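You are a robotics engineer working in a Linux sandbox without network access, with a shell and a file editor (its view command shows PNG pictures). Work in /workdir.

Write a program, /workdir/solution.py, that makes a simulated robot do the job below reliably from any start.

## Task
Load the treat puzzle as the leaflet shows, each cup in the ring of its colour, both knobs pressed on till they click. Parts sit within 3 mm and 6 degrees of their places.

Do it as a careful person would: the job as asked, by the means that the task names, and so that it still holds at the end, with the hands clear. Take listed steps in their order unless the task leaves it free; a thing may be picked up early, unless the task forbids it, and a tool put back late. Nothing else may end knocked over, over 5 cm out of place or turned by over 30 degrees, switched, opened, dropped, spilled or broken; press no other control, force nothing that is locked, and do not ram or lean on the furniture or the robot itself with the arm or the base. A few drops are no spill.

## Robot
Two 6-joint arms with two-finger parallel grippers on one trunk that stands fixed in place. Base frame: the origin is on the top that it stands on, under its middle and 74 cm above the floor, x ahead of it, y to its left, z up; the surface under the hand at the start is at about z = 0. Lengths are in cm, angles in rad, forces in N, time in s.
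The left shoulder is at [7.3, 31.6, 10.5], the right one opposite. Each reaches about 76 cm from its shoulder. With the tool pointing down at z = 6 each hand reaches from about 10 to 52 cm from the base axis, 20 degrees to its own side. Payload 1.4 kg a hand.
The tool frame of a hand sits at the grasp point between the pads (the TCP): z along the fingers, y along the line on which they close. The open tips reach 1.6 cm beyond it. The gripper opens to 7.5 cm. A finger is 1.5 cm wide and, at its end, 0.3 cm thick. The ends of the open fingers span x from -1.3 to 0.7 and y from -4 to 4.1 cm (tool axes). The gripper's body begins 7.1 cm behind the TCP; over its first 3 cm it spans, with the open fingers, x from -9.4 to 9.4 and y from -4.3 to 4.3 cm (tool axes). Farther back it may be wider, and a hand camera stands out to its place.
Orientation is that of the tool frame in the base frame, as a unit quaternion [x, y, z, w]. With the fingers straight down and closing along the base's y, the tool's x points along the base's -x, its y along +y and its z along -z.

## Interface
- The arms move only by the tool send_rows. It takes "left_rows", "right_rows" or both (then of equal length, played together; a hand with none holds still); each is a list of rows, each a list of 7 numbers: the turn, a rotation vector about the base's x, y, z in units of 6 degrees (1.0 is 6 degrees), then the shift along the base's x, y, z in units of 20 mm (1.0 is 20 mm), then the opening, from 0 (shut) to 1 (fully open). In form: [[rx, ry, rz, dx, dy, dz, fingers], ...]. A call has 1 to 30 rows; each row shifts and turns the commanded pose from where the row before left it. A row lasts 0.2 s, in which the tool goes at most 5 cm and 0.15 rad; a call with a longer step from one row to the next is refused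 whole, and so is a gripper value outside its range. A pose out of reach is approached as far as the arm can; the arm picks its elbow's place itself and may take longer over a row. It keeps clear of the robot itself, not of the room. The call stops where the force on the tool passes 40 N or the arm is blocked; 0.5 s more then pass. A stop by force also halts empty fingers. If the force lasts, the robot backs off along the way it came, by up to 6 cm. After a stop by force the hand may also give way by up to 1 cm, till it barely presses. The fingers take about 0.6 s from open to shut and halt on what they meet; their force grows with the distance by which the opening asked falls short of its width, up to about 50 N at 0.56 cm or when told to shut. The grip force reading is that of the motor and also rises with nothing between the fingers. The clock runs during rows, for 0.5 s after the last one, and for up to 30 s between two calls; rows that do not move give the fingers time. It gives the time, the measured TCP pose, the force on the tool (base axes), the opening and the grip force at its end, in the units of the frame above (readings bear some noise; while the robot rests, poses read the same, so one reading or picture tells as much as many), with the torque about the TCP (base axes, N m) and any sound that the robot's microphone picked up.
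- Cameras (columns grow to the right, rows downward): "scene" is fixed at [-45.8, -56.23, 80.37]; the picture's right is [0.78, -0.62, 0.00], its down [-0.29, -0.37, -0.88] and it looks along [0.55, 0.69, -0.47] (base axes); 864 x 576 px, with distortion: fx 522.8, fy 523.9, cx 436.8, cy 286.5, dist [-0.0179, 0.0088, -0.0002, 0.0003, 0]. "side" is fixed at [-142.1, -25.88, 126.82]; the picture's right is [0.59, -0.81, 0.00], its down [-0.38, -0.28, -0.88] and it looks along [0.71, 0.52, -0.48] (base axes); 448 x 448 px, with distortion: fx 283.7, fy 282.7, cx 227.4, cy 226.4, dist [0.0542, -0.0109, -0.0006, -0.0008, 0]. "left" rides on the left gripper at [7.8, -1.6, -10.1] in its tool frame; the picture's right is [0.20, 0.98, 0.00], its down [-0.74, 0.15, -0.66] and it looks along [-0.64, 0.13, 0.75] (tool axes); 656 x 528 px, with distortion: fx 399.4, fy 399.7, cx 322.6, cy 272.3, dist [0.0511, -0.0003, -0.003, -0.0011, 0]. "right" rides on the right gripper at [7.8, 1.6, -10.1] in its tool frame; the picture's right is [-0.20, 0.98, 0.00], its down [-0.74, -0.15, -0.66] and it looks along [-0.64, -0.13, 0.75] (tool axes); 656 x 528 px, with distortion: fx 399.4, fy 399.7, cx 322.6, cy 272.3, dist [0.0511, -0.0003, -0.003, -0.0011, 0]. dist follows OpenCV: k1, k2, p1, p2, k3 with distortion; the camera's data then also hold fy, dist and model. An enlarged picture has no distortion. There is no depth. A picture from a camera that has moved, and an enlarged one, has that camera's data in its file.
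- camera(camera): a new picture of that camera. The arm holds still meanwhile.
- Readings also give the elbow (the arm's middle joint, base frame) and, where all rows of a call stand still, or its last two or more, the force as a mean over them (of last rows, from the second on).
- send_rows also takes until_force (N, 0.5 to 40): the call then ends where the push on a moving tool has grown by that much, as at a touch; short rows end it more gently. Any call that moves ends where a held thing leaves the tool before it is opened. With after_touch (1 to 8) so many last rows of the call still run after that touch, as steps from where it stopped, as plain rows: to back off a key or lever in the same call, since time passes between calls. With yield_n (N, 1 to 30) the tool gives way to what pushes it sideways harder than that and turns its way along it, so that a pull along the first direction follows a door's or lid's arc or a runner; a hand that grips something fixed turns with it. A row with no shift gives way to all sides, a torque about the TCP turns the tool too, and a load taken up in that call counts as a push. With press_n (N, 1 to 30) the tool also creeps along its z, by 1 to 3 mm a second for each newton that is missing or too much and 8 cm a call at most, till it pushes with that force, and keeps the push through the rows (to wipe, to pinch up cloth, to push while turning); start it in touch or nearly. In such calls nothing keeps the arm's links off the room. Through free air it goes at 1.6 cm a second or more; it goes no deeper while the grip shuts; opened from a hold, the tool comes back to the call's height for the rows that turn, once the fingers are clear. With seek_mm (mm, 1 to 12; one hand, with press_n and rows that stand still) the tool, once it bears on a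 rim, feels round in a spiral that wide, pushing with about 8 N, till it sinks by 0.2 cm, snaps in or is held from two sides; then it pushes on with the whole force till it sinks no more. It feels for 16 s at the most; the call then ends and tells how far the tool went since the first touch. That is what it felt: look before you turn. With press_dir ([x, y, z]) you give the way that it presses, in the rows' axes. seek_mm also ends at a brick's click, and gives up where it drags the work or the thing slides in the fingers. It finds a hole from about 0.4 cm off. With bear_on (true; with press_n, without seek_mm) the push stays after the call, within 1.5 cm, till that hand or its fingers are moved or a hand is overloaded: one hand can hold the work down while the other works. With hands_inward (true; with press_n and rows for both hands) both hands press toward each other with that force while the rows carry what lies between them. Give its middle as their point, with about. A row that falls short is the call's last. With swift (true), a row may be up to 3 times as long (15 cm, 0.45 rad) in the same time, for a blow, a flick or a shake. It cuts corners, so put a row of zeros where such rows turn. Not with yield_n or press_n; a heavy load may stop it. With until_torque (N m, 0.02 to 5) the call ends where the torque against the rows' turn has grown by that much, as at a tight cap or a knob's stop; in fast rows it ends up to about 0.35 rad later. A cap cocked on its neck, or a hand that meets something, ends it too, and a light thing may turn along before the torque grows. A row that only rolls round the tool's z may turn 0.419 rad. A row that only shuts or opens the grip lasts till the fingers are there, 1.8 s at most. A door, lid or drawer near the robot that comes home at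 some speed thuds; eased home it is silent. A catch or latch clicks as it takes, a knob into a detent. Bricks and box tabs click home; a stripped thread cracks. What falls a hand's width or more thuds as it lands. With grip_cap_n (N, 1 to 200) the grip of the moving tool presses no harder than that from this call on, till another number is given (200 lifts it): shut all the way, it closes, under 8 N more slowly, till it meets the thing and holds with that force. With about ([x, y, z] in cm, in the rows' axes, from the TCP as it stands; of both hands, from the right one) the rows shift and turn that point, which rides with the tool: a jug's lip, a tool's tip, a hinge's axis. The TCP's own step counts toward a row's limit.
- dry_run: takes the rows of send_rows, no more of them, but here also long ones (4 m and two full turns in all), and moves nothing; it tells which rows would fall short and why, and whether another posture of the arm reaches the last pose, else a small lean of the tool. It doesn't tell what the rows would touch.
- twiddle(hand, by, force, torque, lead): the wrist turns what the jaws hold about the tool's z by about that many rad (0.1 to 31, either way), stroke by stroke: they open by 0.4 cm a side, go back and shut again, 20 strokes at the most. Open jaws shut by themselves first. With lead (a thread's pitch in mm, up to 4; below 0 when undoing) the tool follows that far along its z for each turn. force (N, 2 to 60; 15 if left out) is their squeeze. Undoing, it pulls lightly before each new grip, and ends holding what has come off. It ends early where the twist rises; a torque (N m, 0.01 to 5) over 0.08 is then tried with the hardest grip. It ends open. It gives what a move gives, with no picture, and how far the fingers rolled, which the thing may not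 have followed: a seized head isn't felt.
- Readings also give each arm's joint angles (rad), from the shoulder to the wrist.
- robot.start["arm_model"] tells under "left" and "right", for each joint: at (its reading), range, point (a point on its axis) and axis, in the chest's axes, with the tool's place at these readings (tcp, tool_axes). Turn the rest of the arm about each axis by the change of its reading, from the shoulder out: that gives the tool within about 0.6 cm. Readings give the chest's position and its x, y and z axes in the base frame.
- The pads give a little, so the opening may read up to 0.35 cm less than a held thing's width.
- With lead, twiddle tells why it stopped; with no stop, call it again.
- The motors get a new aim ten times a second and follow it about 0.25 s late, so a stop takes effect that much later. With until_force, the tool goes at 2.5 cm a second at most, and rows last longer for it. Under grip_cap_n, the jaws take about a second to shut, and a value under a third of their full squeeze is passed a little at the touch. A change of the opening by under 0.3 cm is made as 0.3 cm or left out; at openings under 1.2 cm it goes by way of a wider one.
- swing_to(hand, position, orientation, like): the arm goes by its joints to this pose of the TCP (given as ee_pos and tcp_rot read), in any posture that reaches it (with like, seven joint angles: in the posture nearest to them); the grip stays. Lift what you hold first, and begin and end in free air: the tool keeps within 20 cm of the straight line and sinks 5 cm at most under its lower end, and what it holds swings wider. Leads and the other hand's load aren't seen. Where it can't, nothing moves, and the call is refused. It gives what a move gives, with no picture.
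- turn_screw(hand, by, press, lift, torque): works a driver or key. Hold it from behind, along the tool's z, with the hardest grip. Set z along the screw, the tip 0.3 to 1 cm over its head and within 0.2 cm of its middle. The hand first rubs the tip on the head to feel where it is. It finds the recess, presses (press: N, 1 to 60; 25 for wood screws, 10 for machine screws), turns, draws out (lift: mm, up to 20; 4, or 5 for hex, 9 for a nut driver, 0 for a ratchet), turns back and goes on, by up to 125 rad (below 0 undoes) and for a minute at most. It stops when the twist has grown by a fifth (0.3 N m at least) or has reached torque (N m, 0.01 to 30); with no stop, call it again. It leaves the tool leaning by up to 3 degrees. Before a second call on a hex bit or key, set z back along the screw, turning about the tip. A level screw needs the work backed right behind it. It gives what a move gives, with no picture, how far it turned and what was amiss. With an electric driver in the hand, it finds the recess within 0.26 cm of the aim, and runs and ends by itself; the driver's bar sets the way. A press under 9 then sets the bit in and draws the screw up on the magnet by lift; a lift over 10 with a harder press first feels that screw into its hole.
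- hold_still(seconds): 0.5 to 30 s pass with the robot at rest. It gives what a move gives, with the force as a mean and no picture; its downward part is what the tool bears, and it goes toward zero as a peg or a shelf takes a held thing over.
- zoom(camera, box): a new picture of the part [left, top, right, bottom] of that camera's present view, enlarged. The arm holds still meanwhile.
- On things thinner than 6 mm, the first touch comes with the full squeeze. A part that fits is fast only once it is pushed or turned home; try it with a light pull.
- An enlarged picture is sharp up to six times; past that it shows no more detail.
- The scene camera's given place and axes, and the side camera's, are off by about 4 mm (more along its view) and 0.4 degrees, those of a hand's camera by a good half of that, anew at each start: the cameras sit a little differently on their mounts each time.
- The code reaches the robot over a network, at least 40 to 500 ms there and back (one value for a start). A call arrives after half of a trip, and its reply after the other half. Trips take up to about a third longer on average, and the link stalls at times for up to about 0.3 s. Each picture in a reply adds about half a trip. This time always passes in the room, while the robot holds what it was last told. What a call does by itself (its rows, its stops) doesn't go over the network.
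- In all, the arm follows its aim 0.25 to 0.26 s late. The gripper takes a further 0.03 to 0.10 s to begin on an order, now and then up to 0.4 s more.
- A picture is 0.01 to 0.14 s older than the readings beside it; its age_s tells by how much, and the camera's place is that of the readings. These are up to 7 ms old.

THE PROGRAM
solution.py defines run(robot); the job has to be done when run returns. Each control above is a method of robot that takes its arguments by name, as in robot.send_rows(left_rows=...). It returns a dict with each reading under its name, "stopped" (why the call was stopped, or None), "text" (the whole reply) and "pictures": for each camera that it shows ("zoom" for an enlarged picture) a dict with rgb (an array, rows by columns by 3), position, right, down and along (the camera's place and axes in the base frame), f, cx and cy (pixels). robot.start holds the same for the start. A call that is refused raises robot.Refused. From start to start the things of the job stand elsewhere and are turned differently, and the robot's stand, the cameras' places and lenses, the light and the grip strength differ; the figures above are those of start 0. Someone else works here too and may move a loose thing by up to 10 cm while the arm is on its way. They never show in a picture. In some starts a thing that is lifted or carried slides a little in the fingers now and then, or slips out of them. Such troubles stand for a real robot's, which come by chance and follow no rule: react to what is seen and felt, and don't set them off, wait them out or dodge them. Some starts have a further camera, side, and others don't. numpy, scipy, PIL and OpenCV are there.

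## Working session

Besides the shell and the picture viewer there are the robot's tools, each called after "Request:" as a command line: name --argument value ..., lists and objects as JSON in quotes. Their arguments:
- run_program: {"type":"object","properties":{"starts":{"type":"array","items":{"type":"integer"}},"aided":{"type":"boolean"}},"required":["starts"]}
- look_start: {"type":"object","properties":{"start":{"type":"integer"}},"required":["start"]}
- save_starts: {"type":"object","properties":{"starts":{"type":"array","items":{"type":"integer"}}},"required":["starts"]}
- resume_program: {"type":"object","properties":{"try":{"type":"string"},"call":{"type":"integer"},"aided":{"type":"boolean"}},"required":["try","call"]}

Start 0 reads:
t: 0.0
left_ee_pos: [19.56, 52.49, 11.61]
left_tcp_rot: [0.0, 1.0, 0.002, -0.004]
left_wrist_force: [0.0, -0.4, 0.3]
left_ft_torque: [-0.01, 0.01, -0.02]
left_finger_gap: 7.5
left_grasp_force: 0.1
left_joint angles: [-0.892, 0.063, 0.0, 1.798, 1.283, 1.581, -0.89]
left_elbow: [8.32, 32.9, 36.89]
right_ee_pos: [39.63, -29.5, 12.53]
right_tcp_rot: [0.0, 1.0, 0.004, -0.007]
right_wrist_force: [0.1, 0.0, -0.9]
right_ft_torque: [0.0, -0.01, 0.01]
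right_finger_gap: 7.5
right_grasp_force: 0.1
right_joint angles: [0.009, 0.44, 0.0, 1.286, 1.429, 1.562, 0.01]
right_elbow: [19.18, -29.9, 34.41]
chest position: [0.0, -0.01, 10.49]
chest axes: [[1.0, 0.0, 0.0], [0.0, 1.0, 0.0], [0.0, 0.0, 1.0]]
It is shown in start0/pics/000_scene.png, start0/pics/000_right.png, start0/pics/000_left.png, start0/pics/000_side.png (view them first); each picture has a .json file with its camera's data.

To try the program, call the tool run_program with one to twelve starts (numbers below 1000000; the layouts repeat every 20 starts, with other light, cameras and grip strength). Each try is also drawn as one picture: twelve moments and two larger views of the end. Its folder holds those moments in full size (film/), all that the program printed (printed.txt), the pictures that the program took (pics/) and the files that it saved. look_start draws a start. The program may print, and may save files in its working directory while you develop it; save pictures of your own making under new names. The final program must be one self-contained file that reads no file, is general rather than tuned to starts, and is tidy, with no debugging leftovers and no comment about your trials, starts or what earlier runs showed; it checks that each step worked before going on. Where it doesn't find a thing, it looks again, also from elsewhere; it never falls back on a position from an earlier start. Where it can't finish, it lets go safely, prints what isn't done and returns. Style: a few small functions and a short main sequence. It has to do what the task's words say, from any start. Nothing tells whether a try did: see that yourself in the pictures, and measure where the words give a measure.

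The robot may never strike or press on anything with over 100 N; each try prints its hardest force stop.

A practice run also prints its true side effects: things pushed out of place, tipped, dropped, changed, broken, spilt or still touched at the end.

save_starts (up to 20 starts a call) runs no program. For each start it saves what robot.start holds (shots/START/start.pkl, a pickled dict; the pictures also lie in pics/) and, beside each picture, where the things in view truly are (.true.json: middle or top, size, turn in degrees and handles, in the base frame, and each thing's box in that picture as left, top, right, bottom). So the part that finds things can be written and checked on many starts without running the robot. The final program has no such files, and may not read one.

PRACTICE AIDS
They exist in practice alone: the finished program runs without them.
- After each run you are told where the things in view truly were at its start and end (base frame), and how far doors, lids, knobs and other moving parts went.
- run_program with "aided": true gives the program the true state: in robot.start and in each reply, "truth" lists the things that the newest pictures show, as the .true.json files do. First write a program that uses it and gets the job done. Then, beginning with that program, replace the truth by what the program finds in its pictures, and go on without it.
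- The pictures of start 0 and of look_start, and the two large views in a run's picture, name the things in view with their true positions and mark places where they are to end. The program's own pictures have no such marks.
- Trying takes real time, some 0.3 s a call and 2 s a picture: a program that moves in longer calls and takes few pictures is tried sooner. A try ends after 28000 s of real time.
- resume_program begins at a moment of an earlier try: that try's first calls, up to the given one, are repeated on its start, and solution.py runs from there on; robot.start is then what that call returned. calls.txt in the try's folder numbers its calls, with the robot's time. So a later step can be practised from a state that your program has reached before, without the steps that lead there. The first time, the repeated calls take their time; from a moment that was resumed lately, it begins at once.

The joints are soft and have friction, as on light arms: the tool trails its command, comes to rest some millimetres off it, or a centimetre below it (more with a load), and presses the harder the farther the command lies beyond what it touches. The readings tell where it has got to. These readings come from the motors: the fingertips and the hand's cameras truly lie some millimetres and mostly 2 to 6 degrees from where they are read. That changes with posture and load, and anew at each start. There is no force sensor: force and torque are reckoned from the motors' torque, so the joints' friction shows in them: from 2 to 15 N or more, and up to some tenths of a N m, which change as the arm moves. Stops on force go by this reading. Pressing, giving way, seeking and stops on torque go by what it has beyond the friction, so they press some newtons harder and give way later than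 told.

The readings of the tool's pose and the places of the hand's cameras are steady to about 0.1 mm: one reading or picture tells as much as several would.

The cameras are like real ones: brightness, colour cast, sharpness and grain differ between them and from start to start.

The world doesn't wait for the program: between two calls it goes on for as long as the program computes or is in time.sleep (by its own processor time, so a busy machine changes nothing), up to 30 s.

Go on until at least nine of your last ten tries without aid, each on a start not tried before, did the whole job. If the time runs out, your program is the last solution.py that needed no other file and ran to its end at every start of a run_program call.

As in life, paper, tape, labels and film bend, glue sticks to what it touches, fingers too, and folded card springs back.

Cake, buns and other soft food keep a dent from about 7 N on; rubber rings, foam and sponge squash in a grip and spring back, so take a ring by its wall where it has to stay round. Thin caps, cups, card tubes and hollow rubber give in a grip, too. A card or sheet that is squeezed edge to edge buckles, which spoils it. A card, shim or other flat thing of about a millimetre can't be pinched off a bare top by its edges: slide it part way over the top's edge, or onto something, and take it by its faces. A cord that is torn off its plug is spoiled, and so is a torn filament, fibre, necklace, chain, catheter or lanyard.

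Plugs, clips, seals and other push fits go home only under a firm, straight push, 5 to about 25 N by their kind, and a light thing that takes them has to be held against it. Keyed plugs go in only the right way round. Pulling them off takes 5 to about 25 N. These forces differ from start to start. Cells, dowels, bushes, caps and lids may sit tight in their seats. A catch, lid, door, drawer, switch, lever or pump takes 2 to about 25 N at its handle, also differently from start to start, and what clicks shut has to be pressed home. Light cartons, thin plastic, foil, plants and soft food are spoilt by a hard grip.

```bash
cd /workdir && ls -laR . | head -50 && cat start0/pics/*.json; nproc; free -g
```

```text
.:
total 16
drwxr-xr-x  4 agent agent 4096 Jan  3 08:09 .
drwxr-xr-x 22 root  root  4096 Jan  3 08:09 ..
drwxr-xr-x  2 agent agent 4096 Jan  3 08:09 pics
drwxr-xr-x  3 agent agent 4096 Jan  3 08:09 start0

./pics:
total 8
drwxr-xr-x 2 agent agent 4096 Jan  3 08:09 .
drwxr-xr-x 4 agent agent 4096 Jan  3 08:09 ..

./start0:
total 12
drwxr-xr-x 3 agent agent 4096 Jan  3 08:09 .
drwxr-xr-x 4 agent agent 4096 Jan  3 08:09 ..
drwxr-xr-x 2 agent agent 4096 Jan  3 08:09 pics

./start0/pics:
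total 2016
drwxr-xr-x 2 agent agent   4096 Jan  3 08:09 .
drwxr-xr-x 3 agent agent   4096 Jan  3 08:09 ..
-rw-r--r-- 1 agent agent    272 Jan  1  1970 000_left.json
-rw-r--r-- 1 agent agent 493332 Jan  1  1970 000_left.png
-rw-r--r-- 1 agent agent    276 Jan  1  1970 000_right.json
-rw-r--r-- 1 agent agent 410017 Jan  1  1970 000_right.png
-rw-r--r-- 1 agent agent    275 Jan  1  1970 000_scene.json
-rw-r--r-- 1 agent agent 782990 Jan  1  1970 000_scene.png
-rw-r--r-- 1 agent agent    278 Jan  1  1970 000_side.json
-rw-r--r-- 1 agent agent 343767 Jan  1  1970 000_side.png
{"position": [11.95, 50.71, 21.75], "right": [-0.2042, 0.9789, 0.0059], "down": [0.7448, 0.1514, 0.6498], "along": [0.6352, 0.1371, -0.76], "f": 399.4, "cx": 322.6, "cy": 272.3, "fy": 399.7, "dist": [0.0511, -0.0003, -0.003, -0.0011, 0], "model": "radial", "age_s": 0.047}{"position": [31.91, -27.98, 22.73], "right": [0.2032, 0.9791, 0.0045], "down": [0.7482, -0.1583, 0.6443], "along": [0.6315, -0.1275, -0.7648], "f": 399.4, "cx": 322.6, "cy": 272.3, "fy": 399.7, "dist": [0.0511, -0.0003, -0.003, -0.0011, 0], "model": "radial", "age_s": 0.039}{"position": [-45.8, -56.23, 80.37], "right": [0.7842, -0.6205, 0.0], "down": [-0.2917, -0.3686, -0.8826], "along": [0.5477, 0.6922, -0.4701], "f": 522.8, "cx": 436.8, "cy": 286.5, "fy": 523.9, "dist": [-0.0179, 0.0088, -0.0002, 0.0003, 0], "model": "radial", "age_s": 0.105}{"position": [-142.1, -25.88, 126.82], "right": [0.5921, -0.8059, 0.0], "down": [-0.3837, -0.2819, -0.8794], "along": [0.7087, 0.5207, -0.4761], "f": 283.7, "cx": 227.4, "cy": 226.4, "fy": 282.7, "dist": [0.0542, -0.0109, -0.0006, -0.0008, 0], "model": "radial", "age_s": 0.109}2
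               total        used        free      shared  buff/cache   available
Mem:               3           0           3           0           0           3
Swap:              0           0           0
```

View /workdir/start0/pics/000_scene.png

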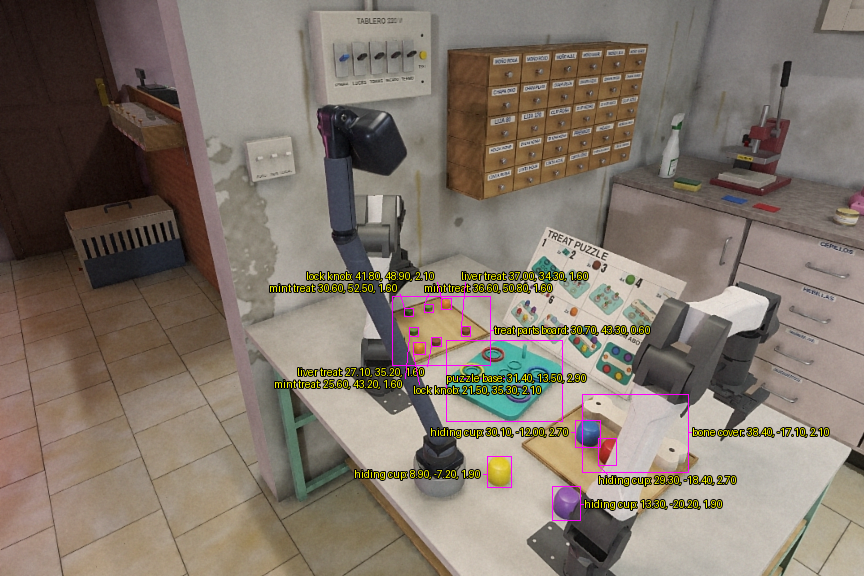

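View /workdir/start0/pics/000_right.png

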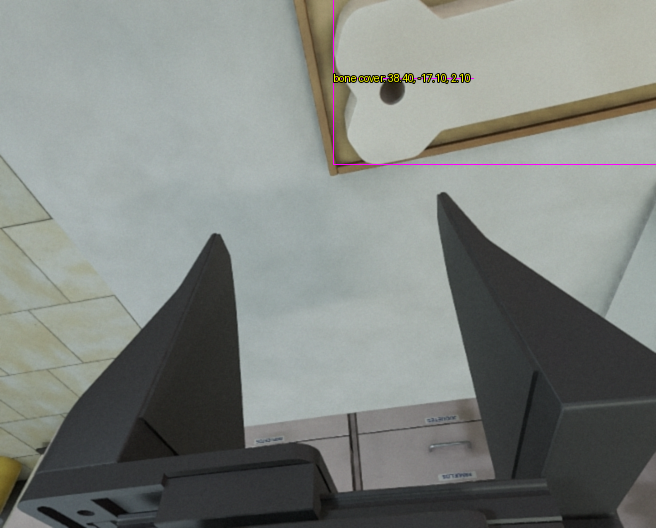

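View /workdir/start0/pics/000_left.png

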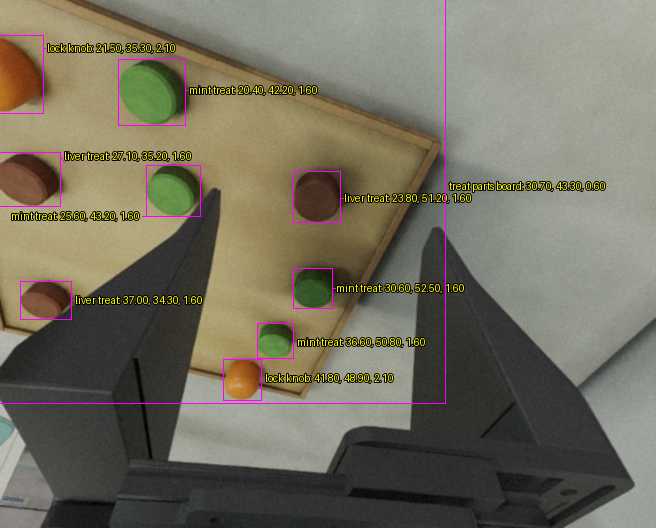

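View /workdir/start0/pics/000_side.png

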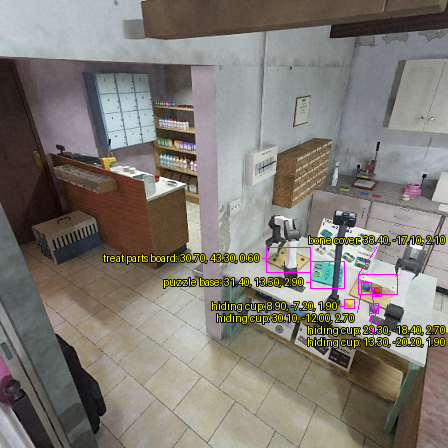

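Request:
save_starts --starts '[0,1,2,3,4,5,6,7,8,9,10,11,12,13,14,15,16,17,18,19]'

```text
shots/0: start.pkl, pics/000_scene.true.json, pics/000_right.true.json, pics/000_left.true.json, pics/000_side.true.json
shots/1: start.pkl, pics/000_scene.true.json, pics/000_right.true.json, pics/000_left.true.json, pics/000_side.true.json
shots/2: start.pkl, pics/000_scene.true.json, pics/000_right.true.json, pics/000_left.true.json, pics/000_side.true.json
shots/3: start.pkl, pics/000_scene.true.json, pics/000_right.true.json, pics/000_left.true.json, pics/000_side.true.json
shots/4: start.pkl, pics/000_scene.true.json, pics/000_right.true.json, pics/000_left.true.json, pics/000_side.true.json
shots/5: start.pkl, pics/000_scene.true.json, pics/000_right.true.json, pics/000_left.true.json, pics/000_side.true.json
shots/6: start.pkl, pics/000_scene.true.json, pics/000_right.true.json, pics/000_left.true.json, pics/000_side.true.json
shots/7: start.pkl, pics/000_scene.true.json, pics/000_right.true.json, pics/000_left.true.json, pics/000_side.true.json
shots/8: start.pkl, pics/000_scene.true.json, pics/000_right.true.json, pics/000_left.true.json, pics/000_side.true.json
shots/9: start.pkl, pics/000_scene.true.json, pics/000_right.true.json, pics/000_left.true.json, pics/000_side.true.json
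shots/10: start.pkl, pics/000_scene.true.json, pics/000_right.true.json, pics/000_left.true.json, pics/000_side.true.json
shots/11: start.pkl, pics/000_scene.true.json, pics/000_right.true.json, pics/000_left.true.json, pics/000_side.true.json
shots/12: start.pkl, pics/000_scene.true.json, pics/000_right.true.json, pics/000_left.true.json, pics/000_side.true.json
shots/13: start.pkl, pics/000_scene.true.json, pics/000_right.true.json, pics/000_left.true.json, pics/000_side.true.json
shots/14: start.pkl, pics/000_scene.true.json, pics/000_right.true.json, pics/000_left.true.json, pics/000_side.true.json
shots/15: start.pkl, pics/000_scene.true.json, pics/000_right.true.json, pics/000_left.true.json, pics/000_side.true.json
shots/16: start.pkl, pics/000_scene.true.json, pics/000_right.true.json, pics/000_left.true.json, pics/000_side.true.json
shots/17: start.pkl, pics/000_scene.true.json, pics/000_right.true.json, pics/000_left.true.json, pics/000_side.true.json
shots/18: start.pkl, pics/000_scene.true.json, pics/000_right.true.json, pics/000_left.true.json, pics/000_side.true.json
shots/19: start.pkl, pics/000_scene.true.json, pics/000_right.true.json, pics/000_left.true.json, pics/000_side.true.json
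```

```bash
cd /workdir && ls shots/0 shots/0/pics; cat shots/0/pics/000_scene.true.json; echo; python3 -c "
import pickle
s=pickle.load(open('shots/0/start.pkl','rb'))
for k,v in s.items():
    if k=='pictures':
        for c,p in v.items():
            print(c,{a:(b if a!='rgb' else b.shape) for a,b in p.items()})
    else: print(k,repr(v))
"; python3 -V; pip list 2>/dev/null
```

```text
shots/0:
pics
start.pkl

shots/0/pics:
000_left.json
000_left.png
000_left.true.json
000_right.json
000_right.png
000_right.true.json
000_scene.json
000_scene.png
000_scene.true.json
000_side.json
000_side.png
000_side.true.json
{"time_s": 0.0, "things": [{"name": "puzzle base", "centre": [31.4, 13.5, 2.9], "size": [24.4, 20.0, 5.7], "yaw": -168.0, "tilt": 0, "foot_top_z": [0.0, 5.7], "box": [446, 340, 562, 421]}, {"name": "mint treat", "centre": [36.6, 50.8, 1.6], "size": [2.6, 2.6, 1.5], "yaw": 28.0, "tilt": 0, "foot_top_z": [0.8, 2.3], "box": [424, 304, 433, 312]}, {"name": "liver treat", "centre": [23.8, 51.2, 1.6], "size": [2.6, 2.6, 1.5], "yaw": 75.0, "tilt": 0, "foot_top_z": [0.8, 2.3]}, {"name": "mint treat", "centre": [20.4, 42.2, 1.6], "size": [2.6, 2.6, 1.5], "yaw": -16.0, "tilt": 0, "foot_top_z": [0.8, 2.3]}, {"name": "liver treat", "centre": [27.1, 35.2, 1.6], "size": [2.6, 2.6, 1.5], "yaw": 59.0, "tilt": 0, "foot_top_z": [0.8, 2.3], "box": [431, 337, 441, 346]}, {"name": "mint treat", "centre": [30.6, 52.5, 1.6], "size": [2.6, 2.6, 1.5], "yaw": -38.0, "tilt": 0, "foot_top_z": [0.8, 2.3], "box": [404, 308, 413, 316]}, {"name": "liver treat", "centre": [37.0, 34.3, 1.6], "size": [2.6, 2.6, 1.5], "yaw": -103.0, "tilt": 0, "foot_top_z": [0.8, 2.3], "box": [461, 326, 470, 336]}, {"name": "mint treat", "centre": [25.6, 43.2, 1.6], "size": [2.6, 2.6, 1.5], "yaw": -128.0, "tilt":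 0, "foot_top_z": [0.8, 2.3], "box": [409, 327, 418, 336]}, {"name": "hiding cup", "centre": [30.1, -12.0, 2.7], "size": [4.7, 4.7, 3.8], "yaw": -90.0, "tilt": 0, "foot_top_z": [0.8, 4.6], "box": [575, 420, 600, 447]}, {"name": "hiding cup", "centre": [29.3, -18.4, 2.7], "size": [4.7, 4.7, 3.8], "yaw": -13.0, "tilt": 0, "foot_top_z": [0.8, 4.6], "box": [598, 438, 616, 465]}, {"name": "hiding cup", "centre": [8.9, -7.2, 1.9], "size": [4.7, 4.7, 3.8], "yaw": 41.0, "tilt": 0, "foot_top_z": [0.0, 3.8], "box": [487, 456, 511, 487]}, {"name": "hiding cup", "centre": [13.3, -20.2, 1.9], "size": [4.7, 4.7, 3.8], "yaw": 121.0, "tilt": 0, "foot_top_z": [0.0, 3.8], "box": [552, 486, 580, 520]}, {"name": "bone cover", "centre": [38.4, -17.1, 2.1], "size": [21.8, 6.8, 2.6], "yaw": -90.0, "tilt": 0, "foot_top_z": [0.8, 3.4], "box": [582, 394, 688, 472]}, {"name": "lock knob", "centre": [41.8, 48.9, 2.1], "size": [2.8, 2.8, 2.5], "yaw": 153.0, "tilt": 0, "foot_top_z": [0.8, 3.3], "box": [441, 298, 451, 309]}, {"name": "lock knob", "centre": [21.5, 35.3, 2.1], "size": [2.8, 2.8, 2.5], "yaw": 82.0, "tilt": 0, "foot_top_z": [0.8, 3.3], "box": [413, 342, 425, 354]}, {"name": "treat parts board", "centre": [30.7, 43.3, 0.6], "size": [25.0, 25.0, 1.2], "yaw": -95.0, "tilt": 0, "foot_top_z": [0.0, 1.2], "box": [392, 296, 490, 365]}]}
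stopped None
text 't: 0.0\nleft_ee_pos: [19.56, 52.49, 11.61]\nleft_tcp_rot: [0.0, 1.0, 0.002, -0.004]\nleft_wrist_force: [0.0, -0.4, 0.3]\nleft_ft_torque: [-0.01, 0.01, -0.02]\nleft_finger_gap: 7.5\nleft_grasp_force: 0.1\nleft_joint angles: [-0.892, 0.063, 0.0, 1.798, 1.283, 1.581, -0.89]\nleft_elbow: [8.32, 32.9, 36.89]\nright_ee_pos: [39.63, -29.5, 12.53]\nright_tcp_rot: [0.0, 1.0, 0.004, -0.007]\nright_wrist_force: [0.1, 0.0, -0.9]\nright_ft_torque: [0.0, -0.01, 0.01]\nright_finger_gap: 7.5\nright_grasp_force: 0.1\nright_joint angles: [0.009, 0.44, 0.0, 1.286, 1.429, 1.562, 0.01]\nright_elbow: [19.18, -29.9, 34.41]\nchest position: [0.0, -0.01, 10.49]\nchest axes: [[1.0, 0.0, 0.0], [0.0, 1.0, 0.0], [0.0, 0.0, 1.0]]'
t 0.0
left_ee_pos [19.56, 52.49, 11.61]
left_tcp_rot [0.0, 1.0, 0.002, -0.004]
left_wrist_force [0.0, -0.4, 0.3]
left_ft_torque [-0.01, 0.01, -0.02]
left_finger_gap 7.5
left_grasp_force 0.1
left_joint angles [-0.892, 0.063, 0.0, 1.798, 1.283, 1.581, -0.89]
left_elbow [8.32, 32.9, 36.89]
right_ee_pos [39.63, -29.5, 12.53]
right_tcp_rot [0.0, 1.0, 0.004, -0.007]
right_wrist_force [0.1, 0.0, -0.9]
right_ft_torque [0.0, -0.01, 0.01]
right_finger_gap 7.5
right_grasp_force 0.1
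right_joint angles [0.009, 0.44, 0.0, 1.286, 1.429, 1.562, 0.01]
right_elbow [19.18, -29.9, 34.41]
chest position [0.0, -0.01, 10.49]
chest axes [[1.0, 0.0, 0.0], [0.0, 1.0, 0.0], [0.0, 0.0, 1.0]]
scene {'position': array([-45.8 , -56.23,  80.37]), 'right': array([ 0.7842, -0.6205,  0.    ]), 'down': array([-0.2917, -0.3686, -0.8826]), 'along': array([ 0.5477,  0.6922, -0.4701]), 'f': 522.8, 'cx': 436.8, 'cy': 286.5, 'fy': 523.9, 'dist': array([-0.0179,  0.0088, -0.0002,  0.0003,  0.    ]), 'model': 'radial', 'age_s': 0.105, 'rgb': (576, 864, 3)}
right {'position': array([ 31.91, -27.98,  22.73]), 'right': array([0.2032, 0.9791, 0.0045]), 'down': array([ 0.7482, -0.1583,  0.6443]), 'along': array([ 0.6315, -0.1275, -0.7648]), 'f': 399.4, 'cx': 322.6, 'cy': 272.3, 'fy': 399.7, 'dist': array([ 0.0511, -0.0003, -0.003 , -0.0011,  0.    ]), 'model': 'radial', 'age_s': 0.039, 'rgb': (528, 656, 3)}
left {'position': array([11.95, 50.71, 21.75]), 'right': array([-0.2042,  0.9789,  0.0059]), 'down': array([0.7448, 0.1514, 0.6498]), 'along': array([ 0.6352,  0.1371, -0.76  ]), 'f': 399.4, 'cx': 322.6, 'cy': 272.3, 'fy': 399.7, 'dist': array([ 0.0511, -0.0003, -0.003 , -0.0011,  0.    ]), 'model': 'radial', 'age_s': 0.047, 'rgb': (528, 656, 3)}
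side {'position': array([-142.1 ,  -25.88,  126.82]), 'right': array([ 0.5921, -0.8059,  0.    ]), 'down': array([-0.3837, -0.2819, -0.8794]), 'along': array([ 0.7087,  0.5207, -0.4761]), 'f': 283.7, 'cx': 227.4, 'cy': 226.4, 'fy': 282.7, 'dist': array([ 0.0542, -0.0109, -0.0006, -0.0008,  0.    ]), 'model': 'radial', 'age_s': 0.109, 'rgb': (448, 448, 3)}
arm_model {'left': {'at': [-0.89134, 0.06336, 0.0, 1.79751, 1.28352, 1.58057, -0.89082], 'range': [[-2.58309, 3.01942], [-1.53589, 2.05949], [0.0, 0.0], [0.03491, 3.05433], [-1.53589, 1.53589], [0.03491, 3.10669], [-2.05949, 2.05949]], 'point': [[6.0, 30.0, -4.09], [7.26, 31.55, 0.0], [7.26, 31.55, 0.0], [8.31, 32.85, 26.35], [24.14, 52.45, 25.09], [26.61, 55.51, 17.68], [24.09, 52.45, 14.16]], 'axis': [[0.0, 0.0, -1.0], [-0.7779, 0.6284, 0.0], [0.0, 0.0, 0.0], [-0.7779, 0.6284, 0.0], [-0.7779, 0.6284, 0.0], [0.6284, 0.7779, -0.0027], [0.0093, -0.0041, 0.9999]], 'slides': [False, False, False, False, False, False, False], 'tcp': [19.57, 52.5, 1.11], 'tool_axes': [[-1.0, -0.0005, 0.0093], [-0.0005, 1.0, 0.0041], [-0.0093, 0.0041, -0.9999]]}, 'right': {'at': [0.0096, 0.44017, 0.0, 1.28683, 1.42908, 1.56259, 0.01047], 'range': [[-2.58309, 3.01942], [-1.53589, 2.05949], [0.0, 0.0], [0.03491, 3.05433], [-1.53589, 1.53589], [0.03491, 3.10669], [-2.05949, 2.05949]], 'point': [[6.0, -30.0, -4.09], [8.0, -29.98, 0.0], [8.0, -29.98, 0.0], [19.25, -29.87, 23.89], [44.38, -29.63, 26.01], [48.22, -29.6, 18.55], [44.22, -29.6, 15.08]], 'axis': [[0.0, 0.0, 1.0], [-0.0096, 1.0, 0.0], [0.0, 0.0, 0.0], [-0.0096, 1.0, 0.0], [-0.0096, 1.0, 0.0], [-0.9999, -0.0096, 0.0143], [-0.0144, 0.0081, -0.9999]], 'slides': [False, False, False, False, False, False, False], 'tcp': [39.64, -29.49, 2.04], 'tool_axes': [[-0.9999, 0.0009, 0.0144], [0.001,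 1.0, 0.0081], [-0.0144, 0.0081, -0.9999]]}}
Python 3.13.15
```

View /workdir/shots/0/pics/000_scene.png

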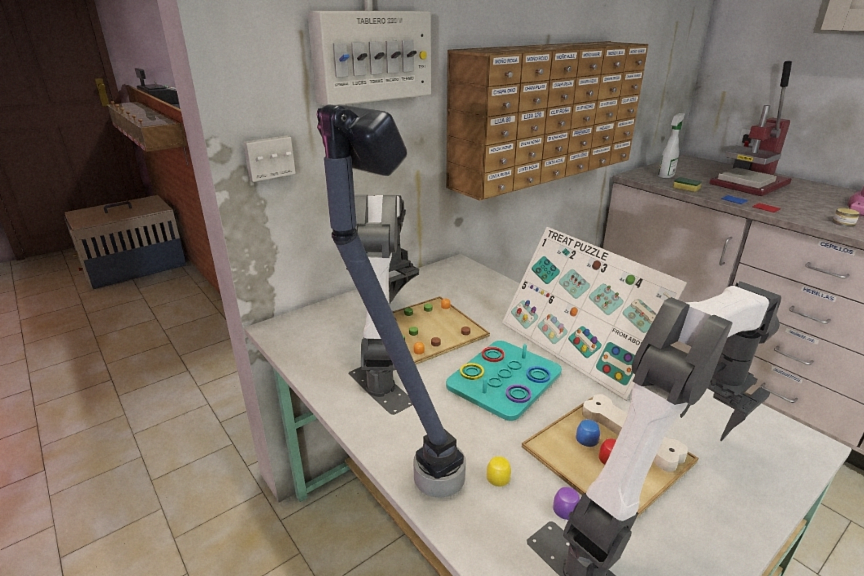

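```bash
cd /workdir && mkdir -p dev v && cat > dev/mont.py <<'E'
import cv2,numpy as np,sys
def mont(ims,cols,labels=None):
    h=max(i.shape[0] for i in ims); w=max(i.shape[1] for i in ims)
    rows=(len(ims)+cols-1)//cols
    M=np.zeros((rows*h,cols*w,3),np.uint8)
    for k,i in enumerate(ims):
        i=np.ascontiguousarray(i)
        if i.ndim==2: i=cv2.cvtColor(i,cv2.COLOR_GRAY2BGR)
        if labels is not None:
            i=i.copy(); cv2.putText(i,str(labels[k]),(4,18),0,0.6,(0,0,0),3);cv2.putText(i,str(labels[k]),(4,18),0,0.6,(0,255,255),1)
        M[k//cols*h:k//cols*h+i.shape[0],k%cols*w:k%cols*w+i.shape[1]]=i
    return M
if __name__=='__main__':
    out,cols,scale=sys.argv[1],int(sys.argv[2]),float(sys.argv[3])
    fs=sys.argv[4:]
    ims=[cv2.resize(cv2.imread(f),None,fx=scale,fy=scale,interpolation=cv2.INTER_AREA) for f in fs]
    cv2.imwrite(out,mont(ims,cols,['/'.join(f.split('/')[-3::2]) for f in fs]))
E
python3 dev/mont.py v/a.png 3 0.75 shots/{1,2,3,4,5,6,7,8,9}/pics/000_scene.png;  python3 dev/mont.py v/b.png 3 0.75 shots/{10,11,12,13,14,15,16,17,18,19}/pics/000_scene.png; python3 -c "import cv2,scipy,numpy;print(cv2.__version__,scipy.__version__,numpy.__version__)"; python3 -c "import matplotlib"; which gcc
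```

```text
4.12.0 1.16.1 2.3.5Traceback (most recent call last):
  File "<string>", line 1, in <module>
    import matplotlib
ModuleNotFoundError: No module named 'matplotlib'
which: no gcc in (/usr/local/sbin:/usr/local/bin:/usr/sbin:/usr/bin:/sbin:/bin)
```

View /workdir/v/a.png

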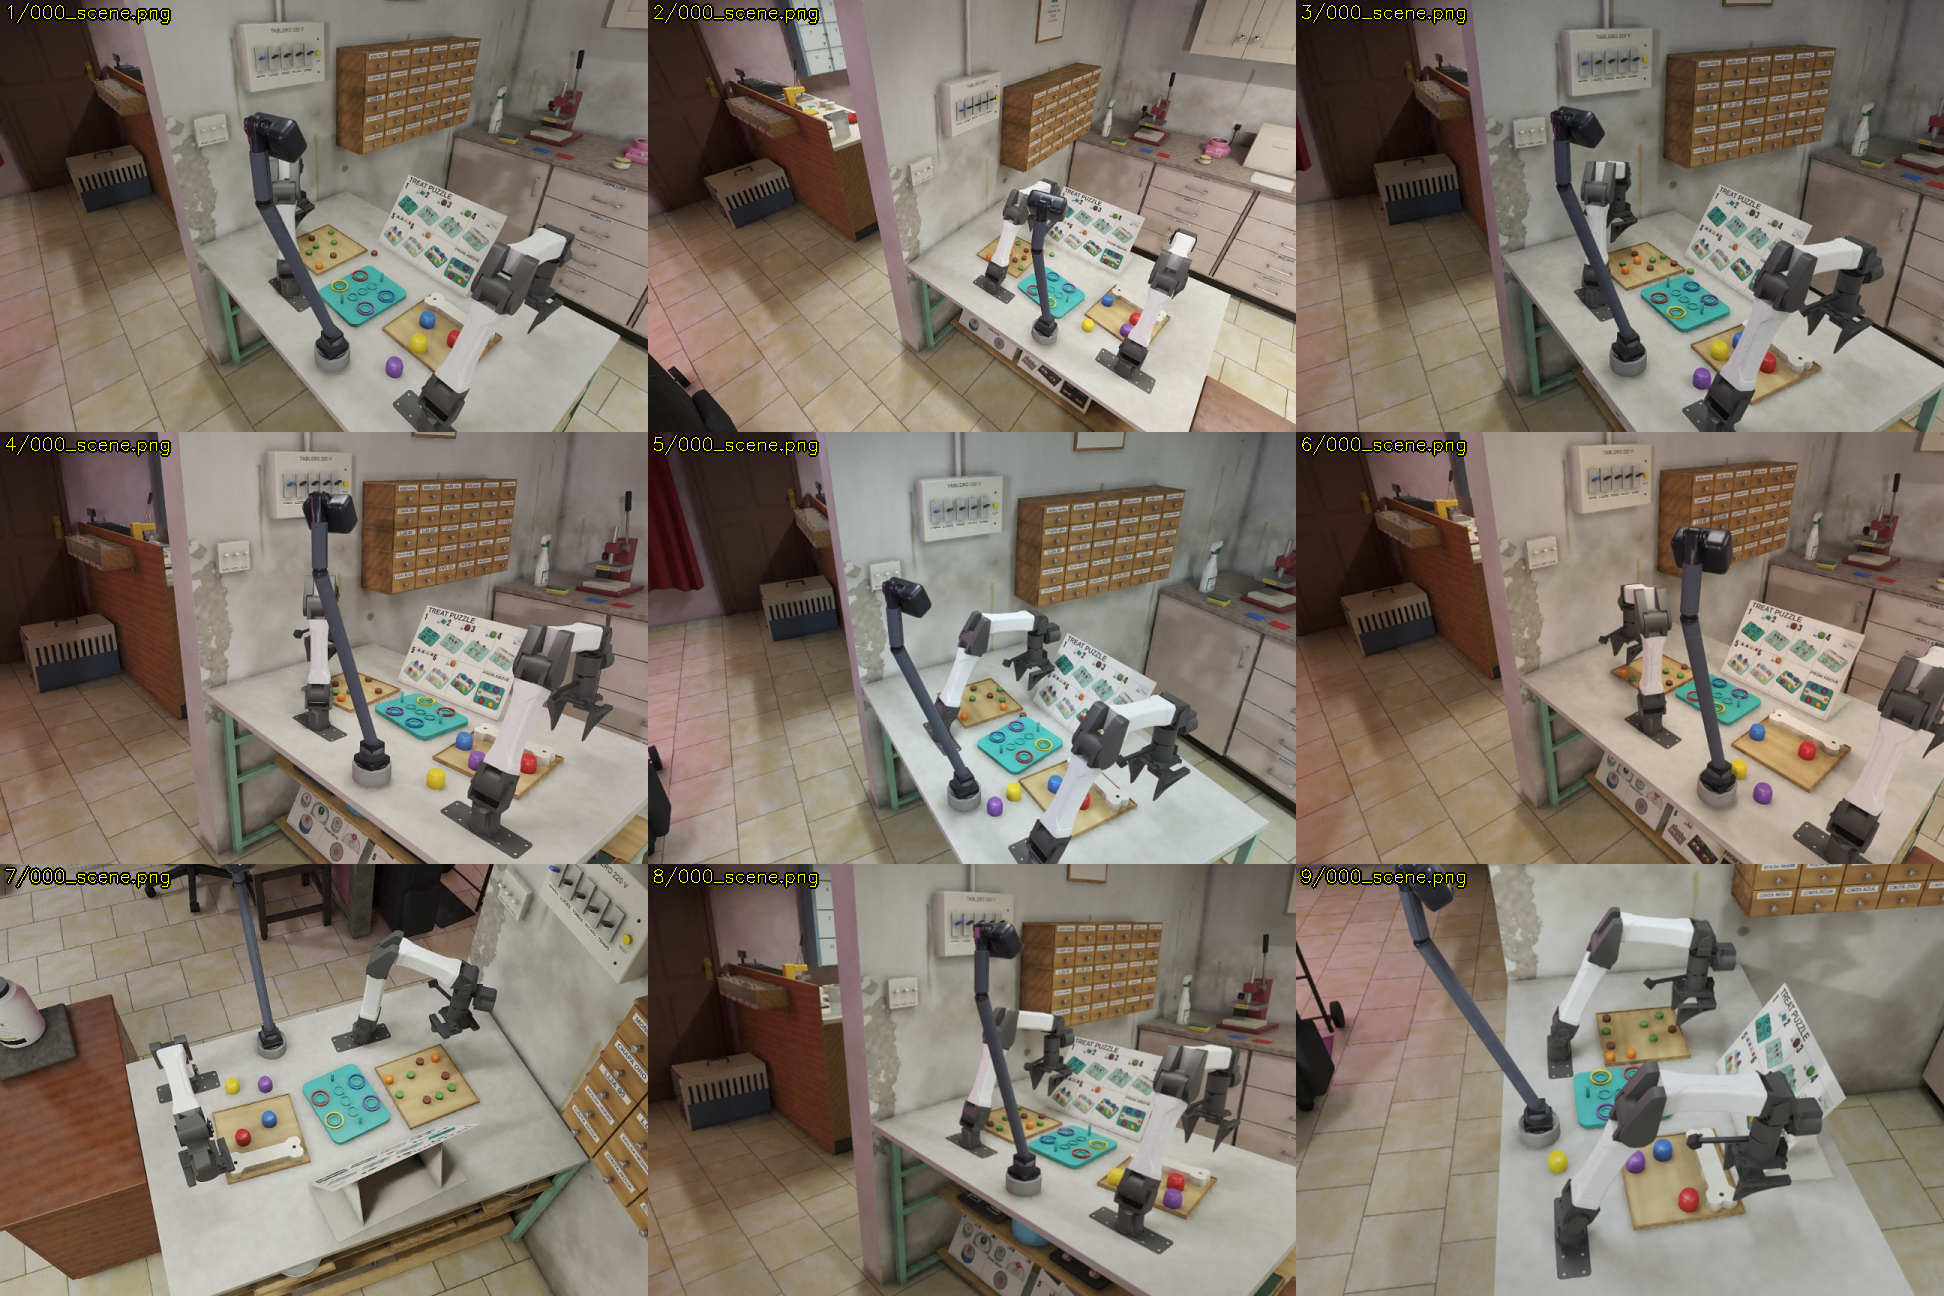

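View /workdir/v/b.png

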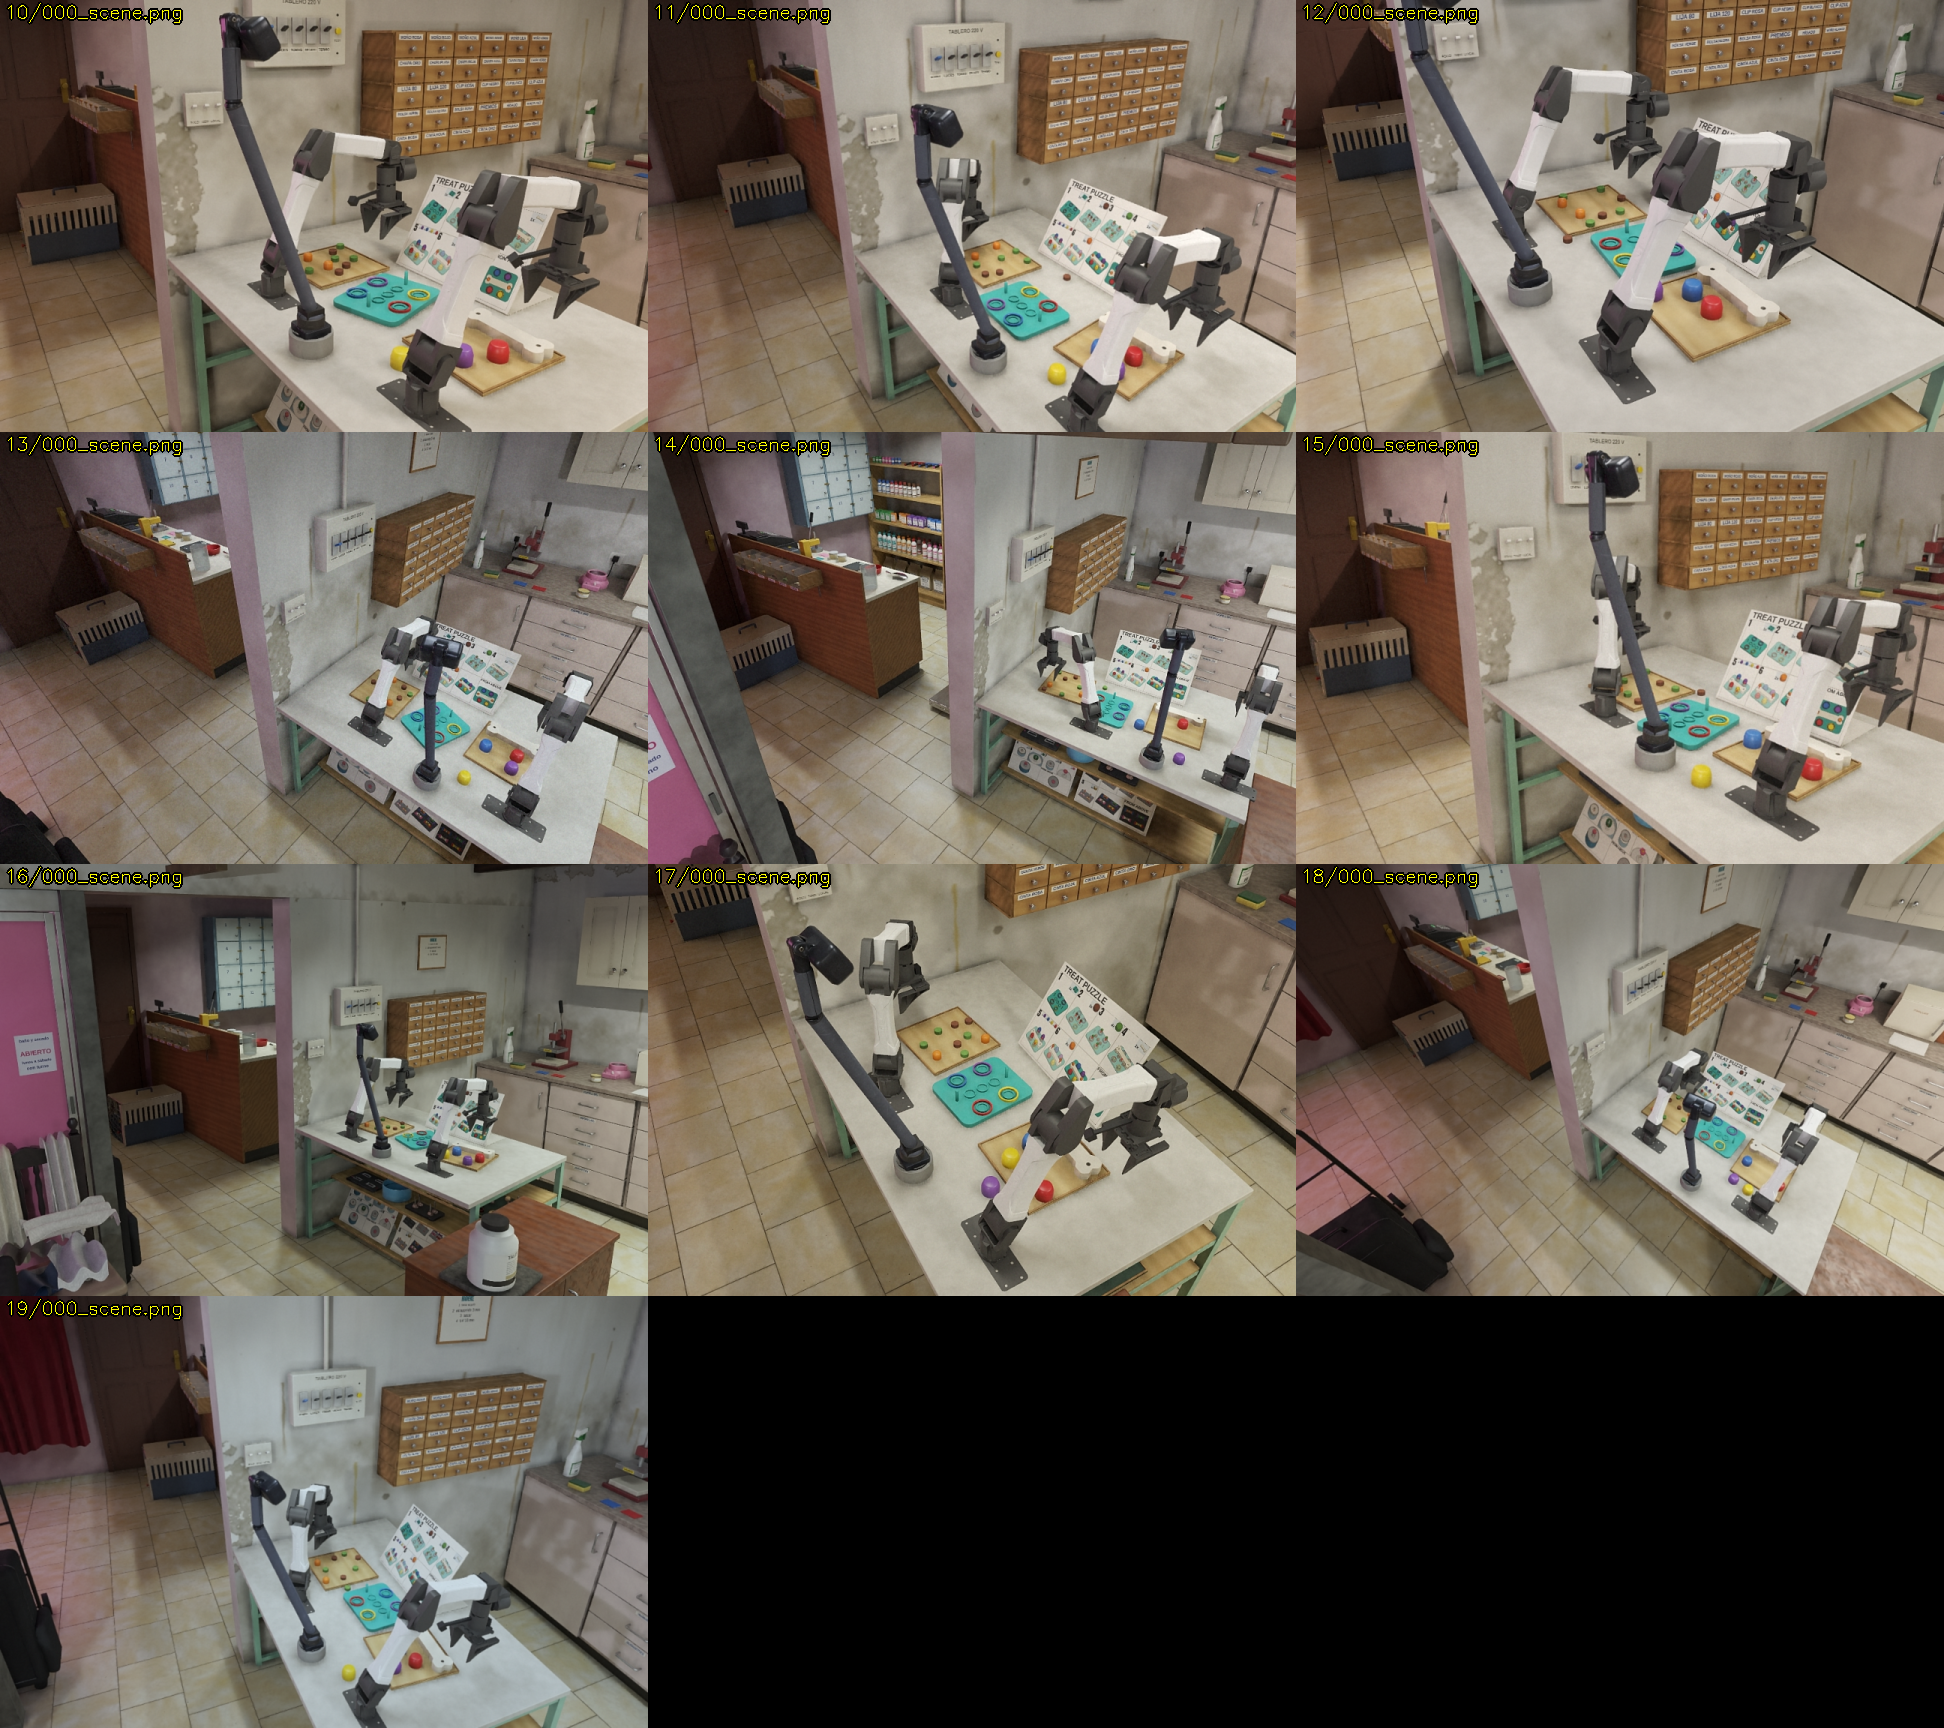

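```bash
cd /workdir && cat > dev/tab.py <<'E'
import json,pickle,numpy as np
for s in range(20):
    T={}
    for c in ['scene','left','right','side']:
        for t in json.load(open(f'shots/{s}/pics/000_{c}.true.json'))['things']:
            T[(t['name'],tuple(t['centre']))]=t
    st=pickle.load(open(f'shots/{s}/start.pkl','rb'))
    o=f"{s} cam{st['scene']['position'].round().astype(int).tolist()} "
    names=sorted(set(k[0] for k in T))
    for n in names:
        o+=' '+n.split()[0]+':'+' '.join(f"{t['centre'][0]:.0f},{t['centre'][1]:.0f}"+(f"@{t['yaw']:.0f}" if t['size'][0]>6 else '') for k,t in T.items() if k[0]==n)
    print(o)
    if s in(0,5,9): print(set((t['name'],tuple(t['size'])) for t in T.values()))
E
python3 dev/tab.py
cat > solution.py <<'E'
import numpy as np
def run(robot):
    print(robot.start.keys())
    r=robot.zoom(camera='scene',box=[495,220,695,410])
    print(r.keys(), {k:v for k,v in r['pictures']['zoom'].items() if k!='rgb'}, r['pictures']['zoom']['rgb'].shape)
    r=robot.zoom(camera='scene',box=[420,330,550,450])
    print(r['text'])
E
```

```text
Traceback (most recent call last):
  File "/workdir/dev/tab.py", line 8, in <module>
    o=f"{s} cam{st['scene']['position'].round().astype(int).tolist()} "
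                ~~^^^^^^^^^
KeyError: 'scene'
```

Request:
run_program --starts '[1]' --aided true

```text
start 1: the program ran to its end; ended at 1 s after 2 calls; force stops 0; side effects: none; picture: runs/002_start1/film.png
truly, at the start (base frame, cm): puzzle base middle [23.8, 13.2, 2.9], turned 178.0 degrees; mint treat middle [39.1, 49.0, 1.6], turned 89.0 degrees; liver treat middle [30.0, 50.3, 1.6], turned 73.0 degrees; mint treat middle [35.3, 42.3, 1.6], turned -37.0 degrees; liver treat middle [43.5, 27.4, 0.8], turned 127.0 degrees; mint treat middle [28.0, 44.8, 1.6], turned -10.0 degrees; liver treat middle [29.4, 35.5, 1.6], turned -11.0 degrees; mint treat middle [23.3, 43.0, 1.6], turned -90.0 degrees; hiding cup middle [30.0, -9.0, 2.7], turned -90.0 degrees; hiding cup middle [30.2, -19.0, 2.7], turned -90.0 degrees; hiding cup middle [20.9, -13.1, 2.7], turned -25.0 degrees; hiding cup middle [10.3, -13.8, 1.9], turned 26.0 degrees; bone cover middle [38.3, -14.0, 2.1], turned -90.0 degrees; lock knob middle [20.6, 48.1, 2.1], turned 21.0 degrees; lock knob middle [21.1, 33.7, 2.1], turned -2.0 degrees; treat parts board middle [30.5, 43.0, 0.6], turned -90.0 degrees
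truly, at the end (base frame, cm): puzzle base middle [23.8, 13.2, 2.9], turned 178.0 degrees; mint treat middle [39.1, 49.0, 1.6], turned 89.0 degrees; liver treat middle [30.0, 50.3, 1.6], turned 73.0 degrees; mint treat middle [35.3, 42.3, 1.6], turned -37.0 degrees; liver treat middle [43.5, 27.4, 0.8], turned 127.0 degrees; mint treat middle [28.0, 44.8, 1.6], turned -10.0 degrees; liver treat middle [29.4, 35.5, 1.6], turned -11.0 degrees; mint treat middle [23.3, 43.0, 1.6], turned -90.0 degrees; hiding cup middle [30.0, -9.0, 2.7], turned -90.0 degrees; hiding cup middle [30.2, -19.0, 2.7], turned -90.0 degrees; hiding cup middle [20.9, -13.1, 2.7], turned -25.0 degrees; hiding cup middle [10.3, -13.8, 1.9], turned 26.0 degrees; bone cover middle [38.3, -14.0, 2.1], turned -90.0 degrees; lock knob middle [20.6, 48.1, 2.1], turned 21.0 degrees; lock knob middle [21.1, 33.7, 2.1], turned -2.0 degrees; treat parts board middle [30.5, 43.0, 0.6], turned -90.0 degrees
dict_keys(['stopped', 'text', 't', 'left_ee_pos', 'left_tcp_rot', 'left_wrist_force', 'left_ft_torque', 'left_finger_gap', 'left_grasp_force', 'left_joint angles', 'left_elbow', 'right_ee_pos', 'right_tcp_rot', 'right_wrist_force', 'right_ft_torque', 'right_finger_gap', 'right_grasp_force', 'right_joint angles', 'right_elbow', 'chest position', 'chest axes', 'truth', 'pictures', 'arm_model'])
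dict_keys(['stopped', 'text', '3.02 times; it has an f, cx and cy of its own', 'truth', 'pictures']) {'position': array([-44.51, -54.37,  86.67]), 'right': array([ 0.7897, -0.6135,  0.    ]), 'down': array([-0.3077, -0.3961, -0.8651]), 'along': array([ 0.5307,  0.6832, -0.5016]), 'f': 1498.0, 'cx': -48.3, 'cy': 201.3, 'age_s': 0.041} (576, 864, 3)
4.79 times; it has an f, cx and cy of its own
```

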